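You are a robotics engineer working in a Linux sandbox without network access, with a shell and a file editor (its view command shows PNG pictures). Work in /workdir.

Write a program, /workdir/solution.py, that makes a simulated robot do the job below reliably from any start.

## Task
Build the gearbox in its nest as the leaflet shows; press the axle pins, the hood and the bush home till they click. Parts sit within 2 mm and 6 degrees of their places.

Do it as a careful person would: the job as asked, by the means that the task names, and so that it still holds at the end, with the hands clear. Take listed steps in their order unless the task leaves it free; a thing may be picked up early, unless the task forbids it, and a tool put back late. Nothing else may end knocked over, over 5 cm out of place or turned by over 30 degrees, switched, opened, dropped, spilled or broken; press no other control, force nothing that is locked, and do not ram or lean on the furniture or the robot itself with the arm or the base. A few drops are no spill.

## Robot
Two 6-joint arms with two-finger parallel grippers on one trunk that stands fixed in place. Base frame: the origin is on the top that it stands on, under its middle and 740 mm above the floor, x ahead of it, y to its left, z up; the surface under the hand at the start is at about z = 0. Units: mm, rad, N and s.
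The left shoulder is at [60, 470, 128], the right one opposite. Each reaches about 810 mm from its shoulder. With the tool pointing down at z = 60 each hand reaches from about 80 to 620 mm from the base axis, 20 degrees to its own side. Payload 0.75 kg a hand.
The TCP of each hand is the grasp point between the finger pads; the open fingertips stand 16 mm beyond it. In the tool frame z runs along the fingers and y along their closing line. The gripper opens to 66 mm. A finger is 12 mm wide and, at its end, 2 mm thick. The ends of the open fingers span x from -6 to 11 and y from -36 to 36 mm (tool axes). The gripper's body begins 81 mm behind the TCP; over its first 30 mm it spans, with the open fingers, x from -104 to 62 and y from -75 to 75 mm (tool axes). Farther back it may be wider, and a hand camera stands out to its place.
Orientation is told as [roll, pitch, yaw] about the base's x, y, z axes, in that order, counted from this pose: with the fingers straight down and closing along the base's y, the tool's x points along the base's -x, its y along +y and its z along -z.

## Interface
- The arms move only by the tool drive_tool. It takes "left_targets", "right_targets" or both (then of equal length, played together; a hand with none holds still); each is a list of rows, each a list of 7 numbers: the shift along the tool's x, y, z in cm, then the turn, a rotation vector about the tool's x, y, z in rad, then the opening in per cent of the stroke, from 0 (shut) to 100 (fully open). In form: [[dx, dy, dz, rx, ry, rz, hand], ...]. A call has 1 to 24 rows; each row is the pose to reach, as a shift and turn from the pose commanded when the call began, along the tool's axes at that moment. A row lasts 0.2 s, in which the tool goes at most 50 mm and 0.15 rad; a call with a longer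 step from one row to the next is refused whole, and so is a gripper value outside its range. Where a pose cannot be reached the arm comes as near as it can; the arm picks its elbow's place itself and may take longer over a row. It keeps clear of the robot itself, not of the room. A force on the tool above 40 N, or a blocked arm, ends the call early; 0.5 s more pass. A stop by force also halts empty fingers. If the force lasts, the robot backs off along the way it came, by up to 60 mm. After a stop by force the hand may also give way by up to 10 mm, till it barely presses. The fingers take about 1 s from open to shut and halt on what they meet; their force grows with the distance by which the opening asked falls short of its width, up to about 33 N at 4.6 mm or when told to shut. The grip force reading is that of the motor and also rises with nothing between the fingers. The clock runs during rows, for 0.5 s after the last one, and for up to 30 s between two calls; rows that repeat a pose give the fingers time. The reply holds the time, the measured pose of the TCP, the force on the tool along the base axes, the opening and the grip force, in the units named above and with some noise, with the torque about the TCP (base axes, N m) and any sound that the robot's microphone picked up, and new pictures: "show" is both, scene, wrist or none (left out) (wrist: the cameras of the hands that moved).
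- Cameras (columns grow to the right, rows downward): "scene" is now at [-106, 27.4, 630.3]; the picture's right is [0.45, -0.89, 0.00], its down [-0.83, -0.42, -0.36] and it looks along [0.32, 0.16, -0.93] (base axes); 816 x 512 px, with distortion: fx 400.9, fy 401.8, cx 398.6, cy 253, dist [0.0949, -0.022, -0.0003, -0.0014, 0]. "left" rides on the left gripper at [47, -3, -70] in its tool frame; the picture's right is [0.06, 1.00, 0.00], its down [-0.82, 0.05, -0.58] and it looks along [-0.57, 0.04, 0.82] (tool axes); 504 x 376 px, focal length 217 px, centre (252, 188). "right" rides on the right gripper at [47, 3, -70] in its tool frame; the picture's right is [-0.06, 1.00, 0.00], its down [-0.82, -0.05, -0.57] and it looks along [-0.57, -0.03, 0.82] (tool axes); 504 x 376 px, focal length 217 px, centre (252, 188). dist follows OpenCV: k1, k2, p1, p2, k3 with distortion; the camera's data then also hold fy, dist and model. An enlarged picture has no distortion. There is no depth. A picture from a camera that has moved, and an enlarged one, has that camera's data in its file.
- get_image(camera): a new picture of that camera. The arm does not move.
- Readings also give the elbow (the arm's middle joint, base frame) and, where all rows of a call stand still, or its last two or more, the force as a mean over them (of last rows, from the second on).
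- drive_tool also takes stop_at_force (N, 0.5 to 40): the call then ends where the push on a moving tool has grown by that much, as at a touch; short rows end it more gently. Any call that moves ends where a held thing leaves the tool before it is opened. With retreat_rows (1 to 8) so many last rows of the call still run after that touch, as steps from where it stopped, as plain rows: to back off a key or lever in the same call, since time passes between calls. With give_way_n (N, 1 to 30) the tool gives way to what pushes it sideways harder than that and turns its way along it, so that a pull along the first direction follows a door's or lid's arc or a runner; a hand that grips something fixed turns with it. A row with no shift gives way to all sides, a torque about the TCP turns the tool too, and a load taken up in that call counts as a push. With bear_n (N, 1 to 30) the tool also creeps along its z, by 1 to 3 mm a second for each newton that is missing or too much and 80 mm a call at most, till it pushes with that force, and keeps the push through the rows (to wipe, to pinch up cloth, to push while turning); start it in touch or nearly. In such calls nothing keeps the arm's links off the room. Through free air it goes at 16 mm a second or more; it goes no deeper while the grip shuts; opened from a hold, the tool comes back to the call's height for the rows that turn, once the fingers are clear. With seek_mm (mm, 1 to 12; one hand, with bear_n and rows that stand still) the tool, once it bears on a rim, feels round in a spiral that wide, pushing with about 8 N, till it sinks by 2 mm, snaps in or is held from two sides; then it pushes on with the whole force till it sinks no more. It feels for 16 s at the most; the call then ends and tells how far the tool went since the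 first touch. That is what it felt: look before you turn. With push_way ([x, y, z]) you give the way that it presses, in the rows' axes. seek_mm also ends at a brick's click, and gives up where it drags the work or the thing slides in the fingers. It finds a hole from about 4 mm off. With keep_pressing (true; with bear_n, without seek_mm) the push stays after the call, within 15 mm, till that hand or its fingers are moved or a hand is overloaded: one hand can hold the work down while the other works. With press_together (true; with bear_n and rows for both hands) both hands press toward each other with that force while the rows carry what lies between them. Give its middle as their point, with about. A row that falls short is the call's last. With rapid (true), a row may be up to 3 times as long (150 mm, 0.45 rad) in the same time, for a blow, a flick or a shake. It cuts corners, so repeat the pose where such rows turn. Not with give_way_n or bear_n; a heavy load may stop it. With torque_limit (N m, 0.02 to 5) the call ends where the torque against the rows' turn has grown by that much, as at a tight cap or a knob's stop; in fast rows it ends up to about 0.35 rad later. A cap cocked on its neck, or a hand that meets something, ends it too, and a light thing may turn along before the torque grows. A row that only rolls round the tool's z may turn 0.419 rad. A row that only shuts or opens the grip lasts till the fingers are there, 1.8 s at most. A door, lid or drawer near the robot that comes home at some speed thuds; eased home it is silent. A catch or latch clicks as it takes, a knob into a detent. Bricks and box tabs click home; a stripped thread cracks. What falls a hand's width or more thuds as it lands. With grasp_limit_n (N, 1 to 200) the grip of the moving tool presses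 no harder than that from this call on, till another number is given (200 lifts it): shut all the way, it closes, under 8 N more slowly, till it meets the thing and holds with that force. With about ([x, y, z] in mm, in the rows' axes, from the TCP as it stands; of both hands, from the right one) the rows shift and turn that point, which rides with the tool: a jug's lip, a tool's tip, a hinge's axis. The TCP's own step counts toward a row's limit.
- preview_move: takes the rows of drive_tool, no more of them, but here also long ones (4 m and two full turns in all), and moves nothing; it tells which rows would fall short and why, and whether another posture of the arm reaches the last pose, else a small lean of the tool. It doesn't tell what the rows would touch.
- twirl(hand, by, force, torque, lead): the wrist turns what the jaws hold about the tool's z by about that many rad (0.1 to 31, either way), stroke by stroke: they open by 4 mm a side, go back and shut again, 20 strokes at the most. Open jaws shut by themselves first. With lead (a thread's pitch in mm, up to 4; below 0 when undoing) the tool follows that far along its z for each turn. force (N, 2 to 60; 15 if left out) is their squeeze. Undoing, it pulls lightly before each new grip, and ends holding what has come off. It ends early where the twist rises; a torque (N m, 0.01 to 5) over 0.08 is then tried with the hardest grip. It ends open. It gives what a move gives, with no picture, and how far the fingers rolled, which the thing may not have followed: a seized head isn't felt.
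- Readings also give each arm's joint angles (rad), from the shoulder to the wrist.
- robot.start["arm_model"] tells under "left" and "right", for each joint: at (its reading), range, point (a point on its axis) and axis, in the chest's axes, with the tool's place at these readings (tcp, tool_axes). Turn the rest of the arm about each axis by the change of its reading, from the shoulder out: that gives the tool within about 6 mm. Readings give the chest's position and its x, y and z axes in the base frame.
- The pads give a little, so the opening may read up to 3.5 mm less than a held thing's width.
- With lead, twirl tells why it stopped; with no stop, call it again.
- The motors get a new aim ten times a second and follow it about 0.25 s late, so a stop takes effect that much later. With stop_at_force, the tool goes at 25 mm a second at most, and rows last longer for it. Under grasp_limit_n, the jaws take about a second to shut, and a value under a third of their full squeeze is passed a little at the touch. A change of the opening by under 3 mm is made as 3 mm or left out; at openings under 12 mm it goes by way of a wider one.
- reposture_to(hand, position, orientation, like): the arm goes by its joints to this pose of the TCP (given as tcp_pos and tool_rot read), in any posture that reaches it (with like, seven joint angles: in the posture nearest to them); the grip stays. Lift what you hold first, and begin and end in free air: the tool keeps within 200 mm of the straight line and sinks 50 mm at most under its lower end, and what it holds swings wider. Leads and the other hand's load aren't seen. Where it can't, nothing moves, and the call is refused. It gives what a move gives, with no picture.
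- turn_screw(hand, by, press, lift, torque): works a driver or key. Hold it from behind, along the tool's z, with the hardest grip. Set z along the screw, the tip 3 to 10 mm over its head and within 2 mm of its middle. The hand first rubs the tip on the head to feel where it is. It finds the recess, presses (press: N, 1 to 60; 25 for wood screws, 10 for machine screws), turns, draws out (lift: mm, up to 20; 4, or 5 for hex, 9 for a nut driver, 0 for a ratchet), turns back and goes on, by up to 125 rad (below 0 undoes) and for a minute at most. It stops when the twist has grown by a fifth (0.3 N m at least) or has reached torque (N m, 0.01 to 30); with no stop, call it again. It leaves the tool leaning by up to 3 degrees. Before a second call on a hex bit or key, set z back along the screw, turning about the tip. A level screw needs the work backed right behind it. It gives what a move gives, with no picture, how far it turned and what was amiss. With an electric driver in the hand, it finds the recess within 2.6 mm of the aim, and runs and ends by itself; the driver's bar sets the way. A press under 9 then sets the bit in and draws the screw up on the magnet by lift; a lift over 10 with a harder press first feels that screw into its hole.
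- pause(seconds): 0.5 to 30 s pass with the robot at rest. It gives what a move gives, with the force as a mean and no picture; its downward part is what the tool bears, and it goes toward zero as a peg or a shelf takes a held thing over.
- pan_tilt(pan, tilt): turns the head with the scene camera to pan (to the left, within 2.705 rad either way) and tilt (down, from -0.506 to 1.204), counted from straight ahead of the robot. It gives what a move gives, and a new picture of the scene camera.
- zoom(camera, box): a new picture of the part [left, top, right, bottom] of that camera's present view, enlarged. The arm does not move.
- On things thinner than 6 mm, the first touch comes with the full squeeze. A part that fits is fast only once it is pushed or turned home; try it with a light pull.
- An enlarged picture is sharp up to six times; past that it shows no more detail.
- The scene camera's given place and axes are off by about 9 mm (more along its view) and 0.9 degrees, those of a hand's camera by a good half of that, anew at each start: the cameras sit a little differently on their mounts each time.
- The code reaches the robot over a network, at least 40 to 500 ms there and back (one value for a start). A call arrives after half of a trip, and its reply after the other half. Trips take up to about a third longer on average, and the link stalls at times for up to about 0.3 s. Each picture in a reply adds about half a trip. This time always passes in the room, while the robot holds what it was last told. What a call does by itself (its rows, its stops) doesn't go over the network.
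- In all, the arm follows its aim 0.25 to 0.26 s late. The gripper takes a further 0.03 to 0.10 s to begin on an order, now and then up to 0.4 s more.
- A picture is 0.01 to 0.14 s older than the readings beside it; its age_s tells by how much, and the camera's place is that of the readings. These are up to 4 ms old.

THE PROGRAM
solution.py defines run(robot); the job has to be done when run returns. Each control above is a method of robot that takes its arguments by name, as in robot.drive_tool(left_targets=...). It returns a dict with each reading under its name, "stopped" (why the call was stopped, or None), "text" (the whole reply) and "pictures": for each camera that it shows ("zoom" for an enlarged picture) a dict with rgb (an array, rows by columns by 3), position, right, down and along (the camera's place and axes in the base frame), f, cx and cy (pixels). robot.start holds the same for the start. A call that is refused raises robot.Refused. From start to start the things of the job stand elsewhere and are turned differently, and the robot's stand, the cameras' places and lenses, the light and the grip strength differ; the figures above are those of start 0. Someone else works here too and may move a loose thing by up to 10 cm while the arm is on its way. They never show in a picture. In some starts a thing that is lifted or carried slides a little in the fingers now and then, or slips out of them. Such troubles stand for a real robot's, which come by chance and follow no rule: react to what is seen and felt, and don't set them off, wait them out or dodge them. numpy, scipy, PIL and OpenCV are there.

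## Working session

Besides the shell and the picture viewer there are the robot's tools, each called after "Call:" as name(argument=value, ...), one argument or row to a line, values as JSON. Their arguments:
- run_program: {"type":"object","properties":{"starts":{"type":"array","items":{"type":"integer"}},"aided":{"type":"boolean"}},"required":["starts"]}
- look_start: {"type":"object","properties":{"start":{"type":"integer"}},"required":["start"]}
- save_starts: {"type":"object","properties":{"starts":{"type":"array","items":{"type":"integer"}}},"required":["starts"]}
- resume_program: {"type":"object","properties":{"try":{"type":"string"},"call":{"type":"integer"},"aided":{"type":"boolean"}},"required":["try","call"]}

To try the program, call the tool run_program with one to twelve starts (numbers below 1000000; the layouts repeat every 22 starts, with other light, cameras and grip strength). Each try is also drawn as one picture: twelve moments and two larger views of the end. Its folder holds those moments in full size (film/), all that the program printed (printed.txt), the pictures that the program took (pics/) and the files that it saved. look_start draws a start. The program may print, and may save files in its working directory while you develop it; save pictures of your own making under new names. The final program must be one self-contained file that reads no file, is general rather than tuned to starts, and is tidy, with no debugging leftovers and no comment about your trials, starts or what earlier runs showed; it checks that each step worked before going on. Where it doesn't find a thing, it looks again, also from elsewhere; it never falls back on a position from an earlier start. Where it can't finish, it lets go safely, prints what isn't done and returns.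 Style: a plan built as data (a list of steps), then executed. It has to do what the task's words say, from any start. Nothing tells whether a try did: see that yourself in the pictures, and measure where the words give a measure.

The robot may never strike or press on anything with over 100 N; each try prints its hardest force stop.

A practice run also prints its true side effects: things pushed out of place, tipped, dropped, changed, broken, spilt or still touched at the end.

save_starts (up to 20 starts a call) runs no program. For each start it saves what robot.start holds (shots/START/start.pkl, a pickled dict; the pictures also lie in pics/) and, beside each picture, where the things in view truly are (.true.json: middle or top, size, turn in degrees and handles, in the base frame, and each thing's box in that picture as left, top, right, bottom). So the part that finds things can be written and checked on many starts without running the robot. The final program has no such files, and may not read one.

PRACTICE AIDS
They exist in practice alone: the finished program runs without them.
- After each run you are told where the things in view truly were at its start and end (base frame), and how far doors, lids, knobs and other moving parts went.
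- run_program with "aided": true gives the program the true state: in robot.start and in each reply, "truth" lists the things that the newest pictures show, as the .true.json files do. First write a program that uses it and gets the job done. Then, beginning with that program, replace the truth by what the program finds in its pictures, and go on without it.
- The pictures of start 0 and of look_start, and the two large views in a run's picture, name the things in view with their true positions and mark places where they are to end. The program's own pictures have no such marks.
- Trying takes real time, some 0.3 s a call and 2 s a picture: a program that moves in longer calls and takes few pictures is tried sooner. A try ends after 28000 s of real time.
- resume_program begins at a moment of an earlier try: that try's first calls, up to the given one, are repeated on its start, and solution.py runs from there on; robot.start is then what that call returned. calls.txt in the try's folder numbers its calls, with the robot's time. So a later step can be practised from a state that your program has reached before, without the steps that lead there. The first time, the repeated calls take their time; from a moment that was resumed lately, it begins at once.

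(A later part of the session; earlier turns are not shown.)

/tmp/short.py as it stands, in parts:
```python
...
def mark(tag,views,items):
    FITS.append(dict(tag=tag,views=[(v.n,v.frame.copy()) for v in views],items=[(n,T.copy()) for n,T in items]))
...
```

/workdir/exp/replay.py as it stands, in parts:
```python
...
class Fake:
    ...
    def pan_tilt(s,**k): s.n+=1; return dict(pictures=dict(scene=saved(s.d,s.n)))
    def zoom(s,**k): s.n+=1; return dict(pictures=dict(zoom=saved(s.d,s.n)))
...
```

```bash
cd /workdir && cat > /tmp/q.py <<'EOF'
import cv2,numpy as np,glob
ts=[]
for n in (807,814,821,839,847,871,876,884,890,908,928,990):
    im=cv2.imread(glob.glob('runs/049_start168/pics/%03d_zoom.png'%n)[0]); im=cv2.resize(im,(380,284),interpolation=cv2.INTER_AREA)
    im=(255*(im/255.)**0.75).astype(np.uint8); cv2.putText(im,str(n),(4,20),0,0.7,(255,255,0),2); ts.append(im)
cv2.imwrite('v/a.png',np.vstack([np.hstack(ts[i:i+4]) for i in range(0,12,4)]))
EOF
python3 /tmp/q.py; awk '$1>=775{printf "%s:%s ", $1, substr($4,1,1)}' runs/049_start168/calls.txt
```

```text
775:d 776:d 777:d 778:d 779:d 780:d 781:d 782:d 783:d 784:d 785:d 786:d 787:d 788:d 789:d 790:g 791:z 792:d 793:p 794:p 795:p 796:d 797:g 798:z 799:d 800:d 801:d 802:d 803:d 804:d 805:d 806:d 807:d 808:d 809:d 810:d 811:d 812:d 813:d 814:d 815:p 816:p 817:p 818:p 819:p 820:d 821:g 822:z 823:p 824:p 825:d 826:g 827:z 828:d 829:d 830:d 831:d 832:d 833:d 834:g 835:z 836:d 837:d 838:d 839:g 840:z 841:d 842:d 843:d 844:d 845:d 846:d 847:d 848:d 849:d 850:d 851:d 852:d 853:d 854:d 855:d 856:d 857:g 858:z 859:d 860:d 861:d 862:d 863:d 864:d 865:d 866:d 867:d 868:d 869:d 870:d 871:d 872:d 873:d 874:d 875:d 876:d 877:g 878:z 879:d 880:d 881:d 882:d 883:d 884:d 885:d 886:d 887:d 888:d 889:d 890:d 891:d 892:d 893:d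 894:d 895:d 896:d 897:d 898:d 899:d 900:d 901:d 902:g 903:z 904:d 905:d 906:d 907:d 908:d 909:d 910:d 911:d 912:d 913:d 914:d 915:d 916:d 917:d 918:d 919:d 920:d 921:d 922:d 923:d 924:d 925:d 926:d 927:d 928:d 929:d 930:d 931:d 932:d 933:d 934:d 935:d 936:d 937:g 938:z 939:d 940:d 941:d 942:d 943:d 944:d 945:d 946:d 947:d 948:d 949:d 950:d 951:d 952:d 953:d 954:d 955:d 956:d 957:d 
```

View /workdir/v/a.png

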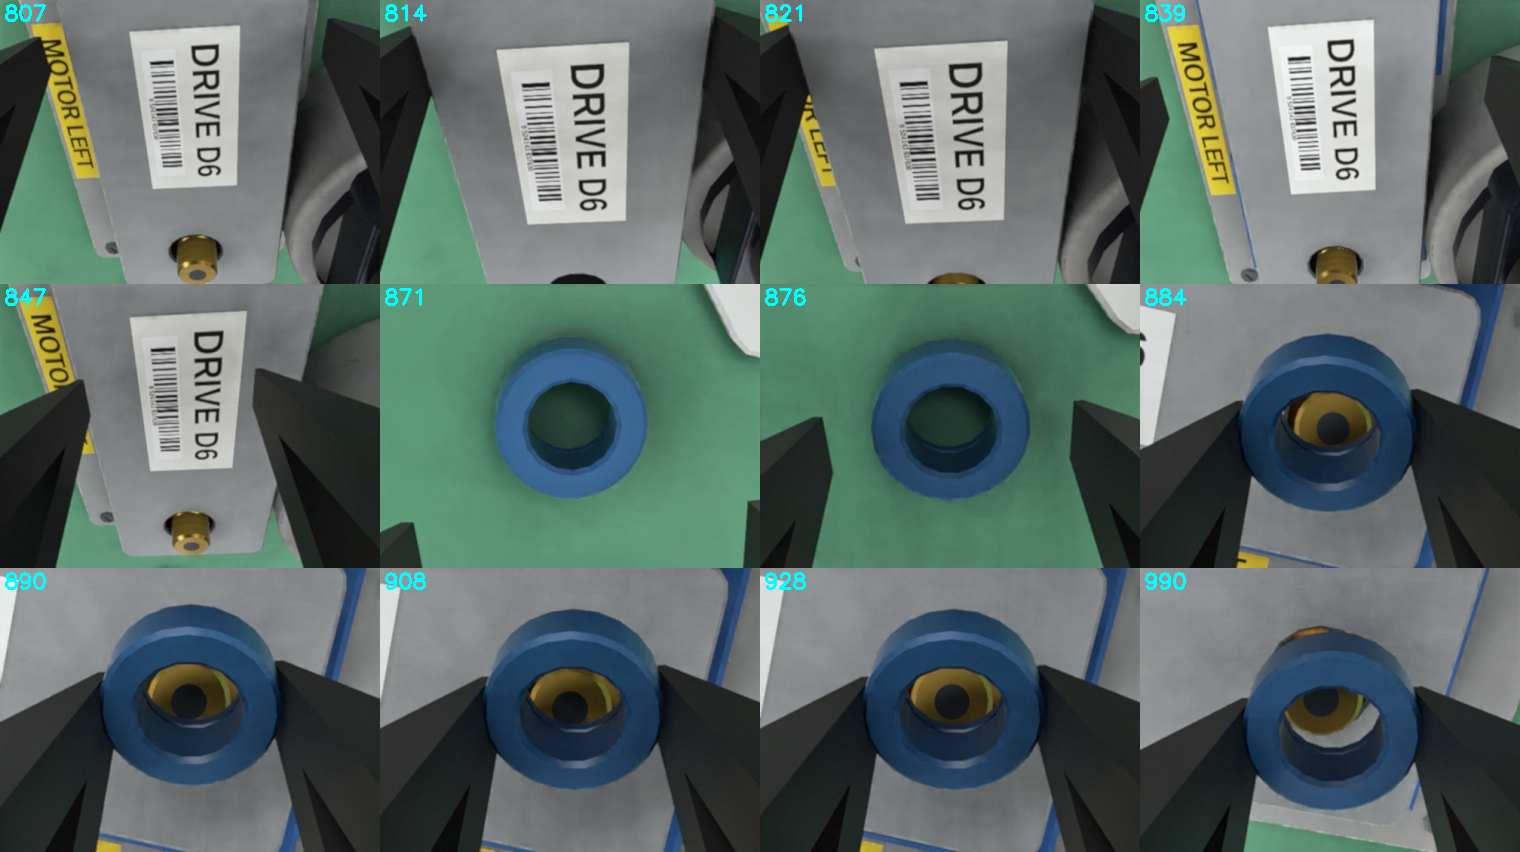

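```bash
cd /workdir && ./build exp/devlog.py
```

```text
(no output)
```

Call:
run_program(
  starts=[168,166],
  aided=true,
)

```text
start 168: the program ran to its end; ended at 885 s after 778 calls; force stops 0; side effects: none; picture: runs/055_start168/film.png
truly, at the start (base frame, mm): gear housing middle [28.0, -250.0, 20.0], turned -99.0 degrees; white gear middle [99.0, 221.0, 18.0], turned 72.0 degrees; yellow gear middle [117.0, 278.0, 18.0], turned 72.0 degrees; red gear middle [81.0, 164.0, 18.0], turned 72.0 degrees; output gear middle [222.0, 205.0, 10.0], turned -56.0 degrees; worm motor middle [-36.0, -122.0, 8.0], turned 121.0 degrees; motor driver board middle [263.0, -362.0, 7.0], turned -52.0 degrees; gearbox hood middle [229.0, -69.0, 10.0], turned -177.0 degrees; output bush middle [189.0, -180.0, 6.0], turned -109.0 degrees; gear parts board middle [56.0, 235.0, 9.0], turned 72.0 degrees; housing parts board middle [65.0, -265.0, 6.0], turned 90.0 degrees
truly, at the end (base frame, mm): gear housing middle [80.0, -30.0, 23.0], turned 90.0 degrees; white gear middle [72.0, -44.0, 20.0], turned 67.0 degrees; yellow gear middle [81.0, -27.0, 24.0], turned 140.0 degrees; red gear middle [71.0, -9.0, 29.0], turned 135.0 degrees; output gear middle [80.0, 14.0, 38.0], turned -11.0 degrees; worm motor middle [88.0, -64.0, 19.0], turned 91.0 degrees; motor driver board middle [65.0, -73.0, 23.0], turned 90.0 degrees; axle pin middle [72.0, -44.0, 23.0], turned 105.0 degrees; axle pin middle [82.0, -27.0, 23.0], turned 117.0 degrees; axle pin middle [72.0, -9.0, 23.0], turned 150.0 degrees; gearbox hood middle [80.0, -29.0, 28.0], turned 90.0 degrees; output bush middle [81.0, 14.0, 42.0], turned -144.0 degrees; housing parts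 board middle [65.0, -265.0, 6.0], turned 90.0 degrees; gear parts board middle [58.0, 235.0, 9.0], turned 73.0 degrees
The gearbox is built.

start 166: the program ran to its end; ended at 860 s after 754 calls; force stops 0; side effects: none; picture: runs/055_start166/film.png
truly, at the start (base frame, mm): gear housing middle [290.0, -105.0, 19.0], turned 80.0 degrees; white gear middle [251.0, 292.0, 18.0], turned 99.0 degrees; yellow gear middle [241.0, 351.0, 18.0], turned 99.0 degrees; red gear middle [261.0, 233.0, 18.0], turned 99.0 degrees; output gear middle [85.0, 92.0, 19.0], turned 21.0 degrees; worm motor middle [338.0, -293.0, 14.0], turned -164.0 degrees; motor driver board middle [118.0, -15.0, 15.0], turned -26.0 degrees; gearbox hood middle [-52.0, 221.0, 10.0], turned 164.0 degrees; output bush middle [227.0, 116.0, 6.0], turned 90.0 degrees; gear parts board middle [207.0, 285.0, 9.0], turned 99.0 degrees; housing parts board middle [228.0, -223.0, 6.0], turned 103.0 degrees
truly, at the end (base frame, mm): gear housing middle [130.0, 20.0, 23.0], turned 90.0 degrees; output gear middle [131.0, 63.0, 38.0], turned 85.0 degrees; gearbox hood middle [130.0, 20.0, 28.0], turned 90.0 degrees; output bush middle [131.0, 63.0, 42.0], turned 83.0 degrees; gear parts board middle [207.0, 284.0, 9.0], turned 100.0 degrees; housing parts board middle [228.0, -223.0, 6.0], turned 103.0 degrees
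Trying to clear the nest: the output gear has moved.
The gearbox is built.
```

```bash
cd /workdir && ./final; d=$(ls -d runs/05*_start168 | tail -1); echo $d; sed -n '/== press the hood/,$p' $d/out.txt | grep -v "settle\|creep\|  asm\|other" | cut -c1-150 | head -60; d=$(ls -d runs/05*_start166 | tail -1); echo $d; grep "BACK\|SETB\|ASIDE\|UPEND\|reach" $d/out.txt | cut -c1-170
```

```text
runs/055_start168
== press the hood home call 654 clock 731.2
  plan right 6.28 pitch 0.0 shift [-42.   0.] twist [119.2    1.18]
  sight hood [0.61 0.6  0.6 ] 0.87 0.61 [226.13 -77.33  -0.79] 0.03 [-2.9  -2.9  -0.95 -0.09  0.48  0.11] pic 184
  plan right 6.28 pitch 0.0 shift [-42.   0.] twist [119.16   1.18]
  again 0.79 [-0.21 -0.14 -0.1   0.08  0.43  0.06] pic 187
  shut 56.8 58.0 [-0.31  0.08  0.54  0.11 -0.22 -0.16]
  held 0.8 686 [-0.23 -0.32 -0.09  0.5   0.27 -0.05] pic 189
  held 0.75 690 [ 0.05  0.04 -0.04 -0.07  0.   -0.03] pic 191
  hover [-0.25  0.68  3.77 -0.47  0.27  0.06] entry 2.0 (0, 0)
  sunk [-0.15  0.79  1.11 -0.64  0.15  0.17] [-0.9 -8.7 11.7]
  down [ 0.02  0.99  0.81 -0.64  0.02  0.05] [-0.4 -4.  15.1]
  press 6 [ 0.2   0.7   0.47 -0.66 -0.01  0.19] [-0.1  5.5 16.2]
  press 11 [ 0.1   0.6   0.37 -0.66 -0.01  0.19] [ 0.   4.6 26.7]
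  press 16 [-0.09  0.5   0.18 -0.66 -0.02  0.19] [ 0.3  7.3 36.1]
  seat 0.89 641 [-0.18  0.46  1.77 -0.06 -0.39 -0.07] pic 193
  press 6 [-0.34  0.09  1.03 -1.32  0.1  -0.  ] [-0.3  3.7 18.5]
   ! 728 drive_tool None snap []
  press 11 [-0.52 -0.15  0.36 -1.44  0.22  0.08] [-0.3  4.8 23.8]
== press the bush home call 731 clock 829.9
  plan right 0.43 pitch 0.0 shift [0. 0.] twist [ -6.84 -58.9 ]
  sight bush [0.66 0.65 0.64] 0.46 0.44 [ 188.13 -183.28   -5.47] 19.27 [  2.39   3.83  -8.39  16.57 -11.91  -8.18] pic 196
  plan right 14.95 pitch 24.06 shift [0. 0.] twist [-14.26 -73.9 ]
  again 0.71 [ -2.93  -4.06   4.47 -16.61  11.4   -2.84] pic 199
  shut 23.5 25.0 [ 0.14 -0.56 -0.83 -0.45  0.13  0.04]
  held 0.74 445 [ 0.   -0.03 -0.13 -0.61  0.07  0.  ] pic 201
  held 0.69 436 [ 0.67  0.02 -0.11 -0.15  3.37  0.  ] pic 203
  hover [ 0.33  0.44 14.34 -0.8   3.08  0.25] entry 13.1 (0, 0)
  sunk [-0.67  0.26 10.32 -1.13  3.1   0.15] [1.4 3.1 3.5]
  down [-1.1   0.31  1.93 -1.55  3.41  0.22] [ 1.5 -3.9  6.6]
   ! 773 drive_tool None snap []
  press 6 [-0.33  0.47  0.83 -1.58  3.86  0.41] [ 2.8  5.1 16.9]
== take the hands away call 777 clock 881.2
== end call 778 cpu 116.84
runs/055_start166
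ASIDE driver board
ASIDE driver board
ASIDE output gear
ASIDE output gear
SETBACK the output gear has moved
ASIDE output gear
ASIDE output gear
```

```bash
cd /workdir && ./final && python3 exp/lint.py && diff bak/final_049.py solution.py; grep -c "#dev\|note(\|mark(\|pickle\|truth" solution.py; cp solution.py bak/final_056.py; rm -rf bak/src_056; cp -r src bak/src_056
```

```text
unused top []
unused methods []
unused attrs set()
2382 lines; {100: 263, 120: 47, 130: 1, 140: 0, 150: 0}
["# Places in the housing: x from the motor's end to the output, z from its underside."]
['            print("Trying to %s: %s." % (title, setback))', '            print("Not done:", "; ".join(left[0] for left in PLAN[number:-1] or [step]))', '    print("The gearbox is built.")']
1514,1515c1514,1520
<     def route(self, hand, start, goal, opening, load):
<         """Poses from start to goal, by the shortest way round the room's things."""
---
>     def roomier(self, grip, opening, load):
>         """The pose a short level step from a grip that gives the hand most room."""
>         ways = [[pose((*share * step, 0)) @ grip for share in (0.3, 0.6, 1.0)] for step in circle(30)]
>         return max(ways, key=lambda way: self.clearance(way, opening, load).sum())[-1]
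> 
>     def route(self, hand, start, goal, opening, load, margin=20):
>         """Poses from start to goal, by the shortest way that keeps a margin from the room's things."""
1521c1526
<         swing = abs(twist(hand, goal) - twist(hand, start))
---
>         swing, flare = abs(twist(hand, goal) - twist(hand, start)), 0.08 * (margin / 20) ** 2
1529c1534
<             wanted = [end - 1 + 0.08 * np.linalg.norm(places - p, axis=1) for end, p in zip(ends, (a, b))]
---
>             wanted = [end - 1 + flare * np.linalg.norm(places - p, axis=1) for end, p in zip(ends, (a, b))]
1531c1536
<             short = (np.minimum(20, np.min(wanted, 0)) - clear).max()
---
>             short = (np.minimum(margin, np.min(wanted, 0)) - clear).max()
1736c1741
<         """Up, over and down to a pose, with the other hand out of the way."""
---
>         """Up, over and down to a pose; a hand that the robot's body holds up backs off and goes round it more widely."""
1739,1744c1744,1754
<         load = hand.burden()
<         start, above = cruising(hand.grip, load), cruising(goal, load)
<         way = steps(hand.grip, start, 14) + self.room.route(hand, start, above, hand.opening, load) + steps(above, goal, 14)
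<         self.views = []
<         if not hand.follow(hand.angles_along(way)):
<             raise Setback("the %s hand was stopped on its way" % hand.side)
---
>         self.views, load = [], hand.burden()
>         for margin in (20, 35, 50):
>             start, above = cruising(hand.grip, load), cruising(goal, load)
>             over = self.room.route(hand, start, above, hand.opening, load, margin)
>             if hand.follow(hand.angles_along(steps(hand.grip, start, 14) + over + steps(above, goal, 14))):
>                 return
>             if "meet the robot's body" not in hand.reply["text"]:
>                 break
>             hand.line(cruising(hand.grip, load), pace=14)
>             hand.line(self.room.roomier(cruising(hand.grip, load), hand.opening, load), pace=10)
>         raise Setback("the %s hand was stopped on its way" % hand.side)
0
```

Call:
run_program(
  starts=[188,190,172,174,175,176,177],
)

```text
start 188: the program ran to its end; ended at 949 s after 718 calls; force stops 0; side effects: none; picture: runs/056_start188/film.png
truly, at the start (base frame, mm): gear housing middle [290.0, -105.0, 19.0], turned 80.0 degrees; white gear middle [251.0, 292.0, 18.0], turned 99.0 degrees; yellow gear middle [241.0, 351.0, 18.0], turned 99.0 degrees; red gear middle [261.0, 233.0, 18.0], turned 99.0 degrees; output gear middle [85.0, 92.0, 19.0], turned 21.0 degrees; worm motor middle [338.0, -293.0, 14.0], turned -164.0 degrees; motor driver board middle [118.0, -15.0, 15.0], turned -26.0 degrees; gearbox hood middle [-52.0, 221.0, 10.0], turned 164.0 degrees; output bush middle [227.0, 116.0, 6.0], turned 90.0 degrees; housing parts board middle [228.0, -223.0, 6.0], turned 103.0 degrees; gear parts board middle [207.0, 285.0,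 9.0], turned 99.0 degrees
truly, at the end (base frame, mm): gear housing middle [130.0, 20.0, 23.0], turned 90.0 degrees; output gear middle [131.0, 62.0, 38.0], turned 5.0 degrees; gearbox hood middle [130.0, 20.0, 28.0], turned 90.0 degrees; output bush middle [131.0, 63.0, 42.0], turned 82.0 degrees; gear parts board middle [207.0, 284.0, 9.0], turned 99.0 degrees; housing parts board middle [228.0, -223.0, 6.0], turned 103.0 degrees
The gearbox is built.

start 190: the program ran to its end; ended at 908 s after 806 calls; force stops 0; side effects: none; picture: runs/056_start190/film.png
truly, at the start (base frame, mm): gear housing middle [28.0, -250.0, 20.0], turned -99.0 degrees; white gear middle [99.0, 221.0, 18.0], turned 72.0 degrees; yellow gear middle [117.0, 278.0, 18.0], turned 72.0 degrees; red gear middle [81.0, 164.0, 18.0], turned 72.0 degrees; output gear middle [222.0, 205.0, 10.0], turned -56.0 degrees; worm motor middle [-36.0, -122.0, 8.0], turned 121.0 degrees; motor driver board middle [263.0, -362.0, 7.0], turned -52.0 degrees; gearbox hood middle [229.0, -69.0, 10.0], turned -177.0 degrees; output bush middle [189.0, -180.0, 6.0], turned -109.0 degrees; housing parts board middle [65.0, -265.0, 6.0], turned 90.0 degrees
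truly, at the end (base frame, mm): gear housing middle [80.0, -30.0, 23.0], turned 90.0 degrees; white gear middle [71.0, -45.0, 20.0], turned 73.0 degrees; yellow gear middle [81.0, -27.0, 24.0], turned 143.0 degrees; red gear middle [71.0, -9.0, 29.0], turned 147.0 degrees; output gear middle [80.0, 14.0, 38.0], turned -1.0 degrees; worm motor middle [88.0, -65.0, 19.0], turned 91.0 degrees; motor driver board middle [65.0, -74.0, 23.0], turned -90.0 degrees; axle pin middle [72.0, -45.0, 23.0], turned 104.0 degrees; axle pin middle [82.0, -27.0, 23.0], turned 118.0 degrees; axle pin middle [72.0, -9.0, 23.0], turned 149.0 degrees; gearbox hood middle [80.0, -30.0, 28.0], turned 90.0 degrees; output bush middle [81.0, 14.0, 42.0], turned -142.0 degrees; housing parts board middle [65.0, -265.0, 6.0], turned 90.0 degrees; gear parts board middle [56.0, 233.0, 9.0], turned 73.0 degrees
Trying to put the output gear on its shaft: the output gear has moved.
The gearbox is built.

start 172: the program ran to its end; ended at 985 s after 717 calls; force stops 0; side effects: none; picture: runs/056_start172/film.png
truly, at the start (base frame, mm): gear housing middle [101.0, -212.0, 20.0], turned 23.0 degrees; white gear middle [225.0, 279.0, 18.0], turned 79.0 degrees; yellow gear middle [237.0, 338.0, 18.0], turned 79.0 degrees; red gear middle [214.0, 220.0, 18.0], turned 79.0 degrees; output gear middle [104.0, 78.0, 24.0], turned -66.0 degrees; worm motor middle [244.0, -17.0, 8.0], turned 134.0 degrees; motor driver board middle [141.0, -64.0, 17.0], turned -123.0 degrees; gearbox hood middle [-197.0, 204.0, 10.0], turned 11.0 degrees; output bush middle [186.0, -307.0, 11.0], turned -129.0 degrees; gear parts board middle [181.0, 287.0, 9.0], turned 79.0 degrees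; housing parts board middle [156.0, -248.0, 6.0], turned 109.0 degrees
truly, at the end (base frame, mm): gear housing middle [130.0, 20.0, 23.0], turned 90.0 degrees; output gear middle [130.0, 62.0, 38.0], turned -75.0 degrees; gearbox hood middle [130.0, 20.0, 28.0], turned 90.0 degrees; output bush middle [131.0, 63.0, 42.0], turned -7.0 degrees; gear parts board middle [182.0, 286.0, 9.0], turned 79.0 degrees; housing parts board middle [156.0, -248.0, 6.0], turned 109.0 degrees
The gearbox is built.

start 174: the program ran to its end; ended at 1346 s after 750 calls; force stops 0; side effects: none; picture: runs/056_start174/film.png
truly, at the start (base frame, mm): gear housing middle [11.0, -246.0, 20.0], turned -116.0 degrees; white gear middle [147.0, 237.0, 18.0], turned 97.0 degrees; yellow gear middle [140.0, 296.0, 18.0], turned 97.0 degrees; red gear middle [155.0, 177.0, 18.0], turned 97.0 degrees; output gear middle [262.0, 207.0, 10.0], turned 110.0 degrees; worm motor middle [317.0, -186.0, 8.0], turned 2.0 degrees; motor driver board middle [37.0, -124.0, 12.0], turned 20.0 degrees; gearbox hood middle [-114.0, 218.0, 10.0], turned 19.0 degrees; output bush middle [283.0, 99.0, 6.0], turned -25.0 degrees; gear parts board middle [103.0, 231.0, 9.0], turned 97.0 degrees; housing parts board middle [82.0, -203.0, 6.0], turned 84.0 degrees
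truly, at the end (base frame, mm): gear housing middle [130.0, 20.0, 23.0], turned 90.0 degrees; output gear middle [131.0, 63.0, 38.0], turned 86.0 degrees; gearbox hood middle [130.0, 20.0, 28.0], turned 90.0 degrees; output bush middle [131.0, 63.0, 42.0], turned -40.0 degrees; gear parts board middle [103.0, 230.0, 9.0], turned 98.0 degrees; housing parts board middle [82.0, -203.0, 6.0], turned 84.0 degrees
Trying to lay the motor into its pocket: the motor is not where it was.
The gearbox is built.

start 175: the program ran to its end; ended at 877 s after 714 calls; force stops 0; side effects: none; picture: runs/056_start175/film.png
truly, at the start (base frame, mm): gear housing middle [163.0, -209.0, 20.0], turned -57.0 degrees; white gear middle [186.0, 151.0, 18.0], turned 60.0 degrees; yellow gear middle [216.0, 203.0, 18.0], turned 60.0 degrees; red gear middle [156.0, 99.0, 18.0], turned 60.0 degrees; output gear middle [107.0, -3.0, 23.0], turned 1.0 degrees; worm motor middle [20.0, -261.0, 8.0], turned -149.0 degrees; motor driver board middle [186.0, -44.0, 7.0], turned 143.0 degrees; gearbox hood middle [-92.0, 268.0, 10.0], turned 59.0 degrees; output bush middle [274.0, -20.0, 6.0], turned -175.0 degrees; housing parts board middle [191.0, -246.0, 6.0], turned 121.0 degrees; gear parts board middle [147.0, 173.0, 9.0], turned 60.0 degrees
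truly, at the end (base frame, mm): gear housing middle [80.0, -30.0, 23.0], turned 90.0 degrees; output gear middle [81.0, 13.0, 38.0], turned -11.0 degrees; gearbox hood middle [80.0, -30.0, 28.0], turned 90.0 degrees; output bush middle [81.0, 13.0, 42.0], turned 129.0 degrees; housing parts board middle [191.0, -246.0, 6.0], turned 121.0 degrees; gear parts board middle [146.0, 172.0, 9.0], turned 61.0 degrees
The gearbox is built.

start 176: the program ran to its end; ended at 1119 s after 752 calls; force stops 0; side effects: none; picture: runs/056_start176/film.png
truly, at the start (base frame, mm): gear housing middle [14.0, -171.0, 20.0], turned 179.0 degrees; white gear middle [120.0, 200.0, 18.0], turned 90.0 degrees; yellow gear middle [120.0, 260.0, 18.0], turned 90.0 degrees; red gear middle [120.0, 140.0, 18.0], turned 90.0 degrees; output gear middle [188.0, 216.0, 10.0], turned -162.0 degrees; worm motor middle [108.0, -213.0, 13.0], turned -78.0 degrees; motor driver board middle [194.0, -18.0, 7.0], turned 44.0 degrees; gearbox hood middle [-114.0, 224.0, 10.0], turned 16.0 degrees; output bush middle [217.0, -83.0, 6.0], turned -90.0 degrees; gear parts board middle [75.0, 200.0, 9.0], turned 90.0 degrees; housing parts board middle [42.0, -239.0, 6.0], turned 79.0 degrees
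truly, at the end (base frame, mm): gear housing middle [80.0, -30.0, 23.0], turned 90.0 degrees; output gear middle [80.0, 13.0, 38.0], turned -104.0 degrees; gearbox hood middle [80.0, -30.0, 28.0], turned 90.0 degrees; output bush middle [81.0, 13.0, 42.0], turned -128.0 degrees; gear parts board middle [76.0, 199.0, 9.0], turned 90.0 degrees; housing parts board middle [42.0, -239.0, 6.0], turned 79.0 degrees
Trying to lay the motor into its pocket: the motor is not where it was.
The gearbox is built.

start 177: the program ran to its end; ended at 937 s after 756 calls; force stops 0; side effects: none; picture: runs/056_start177/film.png
truly, at the start (base frame, mm): gear housing middle [157.0, -162.0, 20.0], turned 168.0 degrees; white gear middle [170.0, 205.0, 18.0], turned 87.0 degrees; yellow gear middle [173.0, 265.0, 18.0], turned 87.0 degrees; red gear middle [167.0, 145.0, 18.0], turned 87.0 degrees; output gear middle [117.0, 90.0, 24.0], turned 135.0 degrees; worm motor middle [70.0, -322.0, 13.0], turned 50.0 degrees; motor driver board middle [96.0, -29.0, 21.0], turned 171.0 degrees; gearbox hood middle [-32.0, 285.0, 10.0], turned -114.0 degrees; output bush middle [230.0, -243.0, 6.0], turned 64.0 degrees; gear parts board middle [125.0, 208.0, 9.0], turned 87.0 degrees; housing parts board middle [65.0, -225.0, 6.0], turned 83.0 degrees
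truly, at the end (base frame, mm): gear housing middle [130.0, 20.0, 23.0], turned 90.0 degrees; output gear middle [130.0, 63.0, 38.0], turned 134.0 degrees; gearbox hood middle [130.0, 20.0, 28.0], turned 90.0 degrees; output bush middle [131.0, 63.0, 42.0], turned 83.0 degrees; gear parts board middle [125.0, 209.0, 9.0], turned 87.0 degrees; housing parts board middle [65.0, -225.0, 6.0], turned 83.0 degrees
The gearbox is built.
```

```bash
cd /workdir && cmp solution.py bak/final_056.py && grep -n -i "driver" src/c_models.py src/f_parts.py; grep -n "def driver" -A10 src/c_models.py; ls v | head -50 | tr '\n' ' '; ls *.md notes* 2>/dev/null; ls runs | head -8 | tr '\n' ' '
```

```text
src/c_models.py:108:def driver_shape():
src/f_parts.py:63:        Part("driver board", driver_shape(), np.mean(STUDS, 0), 6.0, 12.1, 2, 5.1, 2.5),
108:def driver_shape():
109-    shape = Shape()
110-    board, plug = oblong(30, 16, 1, steps=2), oblong(12.1, 12.1, 0.7, steps=1)
111-    shape.loft([(board, 0), (board, 1.4)], GREEN).loft([(plug, 1.4), (plug, 12.6)], WHITE, ends=(False, True))
112-    for x in (-11.05, 11.05):
113-        shape.decal(circle(2, x, 0, 12), 1.4, GREEN)
114-    return shape.decal(oblong(8.9, 3.9), 12.7, BLACK).done()
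115-
116-
117-def hood_shape():
118-    shape = Shape()
a.png b.png c.png inside.png k11.png k15.png k17.png k20.png k3.png k4.png m0.png m1.png m2.png 002_start1 004_start3 005_start3 006_start3 007_start3 008_start3 009_start3 010_start3 
```

```bash
cd /workdir && cat > solution.py <<'EOF'
def run(robot):
    import cv2
    robot.pan_tilt(pan=-2.3, tilt=1.15)
    robot.get_image(camera="scene")
EOF
./final; cat > /tmp/q.py <<'EOF'
import glob,json,cv2,numpy as np
# the board as the hand sees it seated, in the two tries, and any close view of the leaflet saved earlier
print([f for f in glob.glob('**/*leaf*',recursive=True)][:10])
for d in ('runs/049_start168','runs/056_start190'):
    print(d,[f.split('/')[-1] for f in sorted(glob.glob(d+'/pics/*zoom.png')) if 380<int(f.split('/')[-1][:3])<540])
EOF
python3 /tmp/q.py; ls runs/002_start1/pics | head -30 | tr '\n' ' '; ls runs/00*/ -d
```

```text
[]
runs/049_start168 ['381_zoom.png', '386_zoom.png', '393_zoom.png', '399_zoom.png', '419_zoom.png', '429_zoom.png', '434_zoom.png', '444_zoom.png', '450_zoom.png', '470_zoom.png', '479_zoom.png', '484_zoom.png', '491_zoom.png', '501_zoom.png', '530_zoom.png', '539_zoom.png']
runs/056_start190 ['392_zoom.png', '397_zoom.png', '404_zoom.png', '409_zoom.png', '430_zoom.png', '440_zoom.png', '445_zoom.png', '452_zoom.png', '458_zoom.png', '473_zoom.png', '490_zoom.png', '500_zoom.png', '509_zoom.png', '517_zoom.png', '538_zoom.png']
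000_left.json 000_left.png 000_right.json 000_right.png 000_scene.json 000_scene.png runs/002_start1/
runs/004_start3/
runs/005_start3/
runs/006_start3/
runs/007_start3/
runs/008_start3/
runs/009_start3/
```

```bash
cd /workdir && cat > solution.py <<'EOF'
def run(robot):
    robot.pan_tilt(pan=-2.4, tilt=1.1)
    for box in ([130, 60, 690, 412], [200, 100, 480, 276], [380, 100, 660, 276], [200, 240, 480, 416], [380, 240, 660, 416]):
        robot.zoom(camera="scene", box=box)
EOF
cat > /tmp/q.py <<'EOF'
import cv2,numpy as np
ts=[]
for d,ns in (('runs/049_start168',(434,470)),('runs/056_start190',(445,490))):
  for n in ns:
    im=cv2.imread(d+'/pics/%03d_zoom.png'%n); im=cv2.resize(im,(380,284),interpolation=cv2.INTER_AREA)
    im=(255*(im/255.)**0.7).astype(np.uint8); cv2.putText(im,d[-3:]+' '+str(n),(4,20),0,0.7,(255,255,0),2); ts.append(im)
cv2.imwrite('v/a.png',np.hstack(ts))
EOF
python3 /tmp/q.py
```

```text
(no output)
```

Call:
run_program(
  starts=[166],
  aided=true,
)

```text
start 166: the program ran to its end; ended at 4 s after 6 calls; force stops 0; side effects: none; picture: runs/057_start166/film.png
truly, at the start (base frame, mm): gear housing middle [290.0, -105.0, 19.0], turned 80.0 degrees; white gear middle [251.0, 292.0, 18.0], turned 99.0 degrees; yellow gear middle [241.0, 351.0, 18.0], turned 99.0 degrees; red gear middle [261.0, 233.0, 18.0], turned 99.0 degrees; output gear middle [85.0, 92.0, 19.0], turned 21.0 degrees; worm motor middle [338.0, -293.0, 14.0], turned -164.0 degrees; motor driver board middle [118.0, -15.0, 15.0], turned -26.0 degrees; gearbox hood middle [-52.0, 221.0, 10.0], turned 164.0 degrees; output bush middle [227.0, 116.0, 6.0], turned 90.0 degrees; gear parts board middle [207.0, 285.0, 9.0], turned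 99.0 degrees; housing parts board middle [228.0, -223.0, 6.0], turned 103.0 degrees
truly, at the end (base frame, mm): gear housing middle [290.0, -105.0, 19.0], turned 80.0 degrees; white gear middle [251.0, 292.0, 18.0], turned 99.0 degrees; yellow gear middle [241.0, 351.0, 18.0], turned 99.0 degrees; red gear middle [261.0, 233.0, 18.0], turned 99.0 degrees; worm motor middle [338.0, -293.0, 14.0], turned -164.0 degrees; output bush middle [227.0, 116.0, 6.0], turned 90.0 degrees; gear parts board middle [207.0, 285.0, 9.0], turned 99.0 degrees; housing parts board middle [228.0, -223.0, 6.0], turned 103.0 degrees
```

```bash
cd /workdir && ./final && cmp solution.py bak/final_056.py && echo restored; ls runs/057_start166/pics | grep png
```

```text
restored
000_left.png
000_right.png
000_scene.png
001_scene.png
002_zoom.png
003_zoom.png
004_zoom.png
005_zoom.png
006_zoom.png
```

View /workdir/v/a.png

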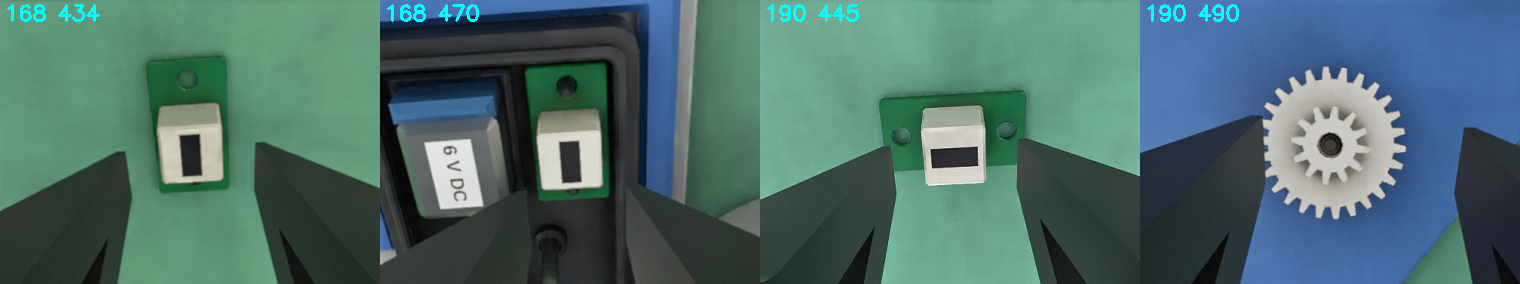

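```bash
cd /workdir && python3 -c "
import cv2
im=cv2.imread('runs/057_start166/pics/002_zoom.png'); print(im.shape); cv2.imwrite('v/a.png',cv2.resize(im,None,fx=1.5,fy=1.5,interpolation=cv2.INTER_CUBIC))"
```

```text
(510, 816, 3)
```

View /workdir/v/a.png

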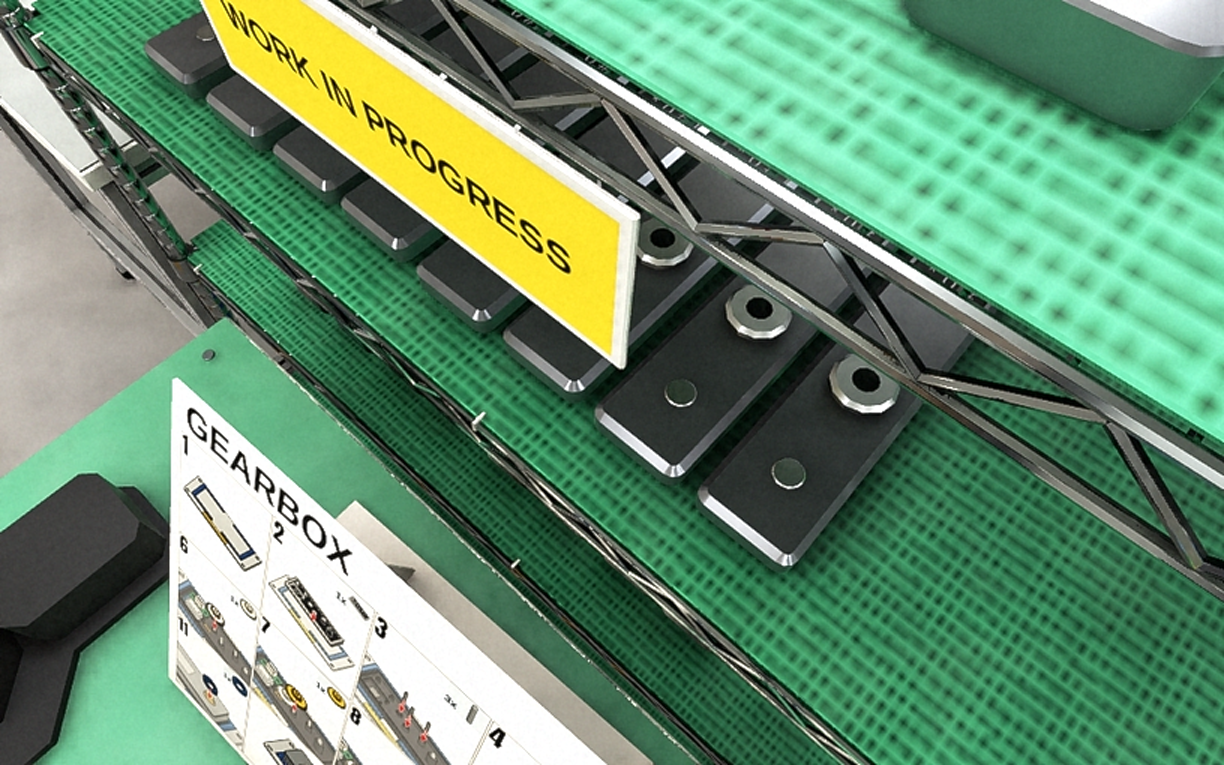

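```bash
cd /workdir && cat > solution.py <<'EOF'
import numpy as np
def run(robot):
    p = robot.pan_tilt(pan=-2.7, tilt=1.2)["pictures"]["scene"]
    for point, half in (([-190, -60, 150], 150), ([-205, 25, 170], 68)):
        v = np.array(point) - p["position"]; z = v @ np.array(p["along"])
        u, w = p["cx"] + p["f"] * (v @ np.array(p["right"])) / z, p["cy"] + p["f"] * (v @ np.array(p["down"])) / z
        w = min(w, 511 - half * 0.63)
        robot.zoom(camera="scene", box=[int(u - half), int(w - half * 0.63), int(u + half), int(w + half * 0.63)])
EOF
```

```text
(no output)
```

Call:
resume_program(
  try="057_start166",
  call=1,
  aided=true,
)

```text
start 166: the program ran to its end; ended at 5 s after 3 calls; force stops 0; side effects: none; picture: runs/058_start166/film.png
truly, at the start (base frame, mm): gear housing middle [290.0, -105.0, 19.0], turned 80.0 degrees; white gear middle [251.0, 292.0, 18.0], turned 99.0 degrees; yellow gear middle [241.0, 351.0, 18.0], turned 99.0 degrees; red gear middle [261.0, 233.0, 18.0], turned 99.0 degrees; output gear middle [85.0, 92.0, 19.0], turned 21.0 degrees; worm motor middle [338.0, -293.0, 14.0], turned -164.0 degrees; motor driver board middle [118.0, -15.0, 15.0], turned -26.0 degrees; gearbox hood middle [-52.0, 221.0, 10.0], turned 164.0 degrees; output bush middle [227.0, 116.0, 6.0], turned 90.0 degrees; gear parts board middle [207.0, 285.0, 9.0], turned 99.0 degrees; housing parts board middle [228.0, -223.0, 6.0], turned 103.0 degrees
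truly, at the end (base frame, mm): gear housing middle [290.0, -105.0, 19.0], turned 80.0 degrees; white gear middle [251.0, 292.0, 18.0], turned 99.0 degrees; yellow gear middle [241.0, 351.0, 18.0], turned 99.0 degrees; red gear middle [261.0, 233.0, 18.0], turned 99.0 degrees; worm motor middle [338.0, -293.0, 14.0], turned -164.0 degrees; output bush middle [227.0, 116.0, 6.0], turned 90.0 degrees; gear parts board middle [207.0, 285.0, 9.0], turned 99.0 degrees; housing parts board middle [228.0, -223.0, 6.0], turned 103.0 degrees
```

```bash
cd /workdir && ./final && cmp solution.py bak/final_056.py && echo restored; python3 -c "
import cv2,glob,numpy as np
f=sorted(glob.glob('runs/058_start166/pics/*zoom.png')); print(f)
cv2.imwrite('v/a.png',np.hstack([cv2.resize(cv2.imread(x),(760,478)) for x in f[-2:]]))"
```

```text
restored
['runs/058_start166/pics/003_zoom.png', 'runs/058_start166/pics/004_zoom.png']
```

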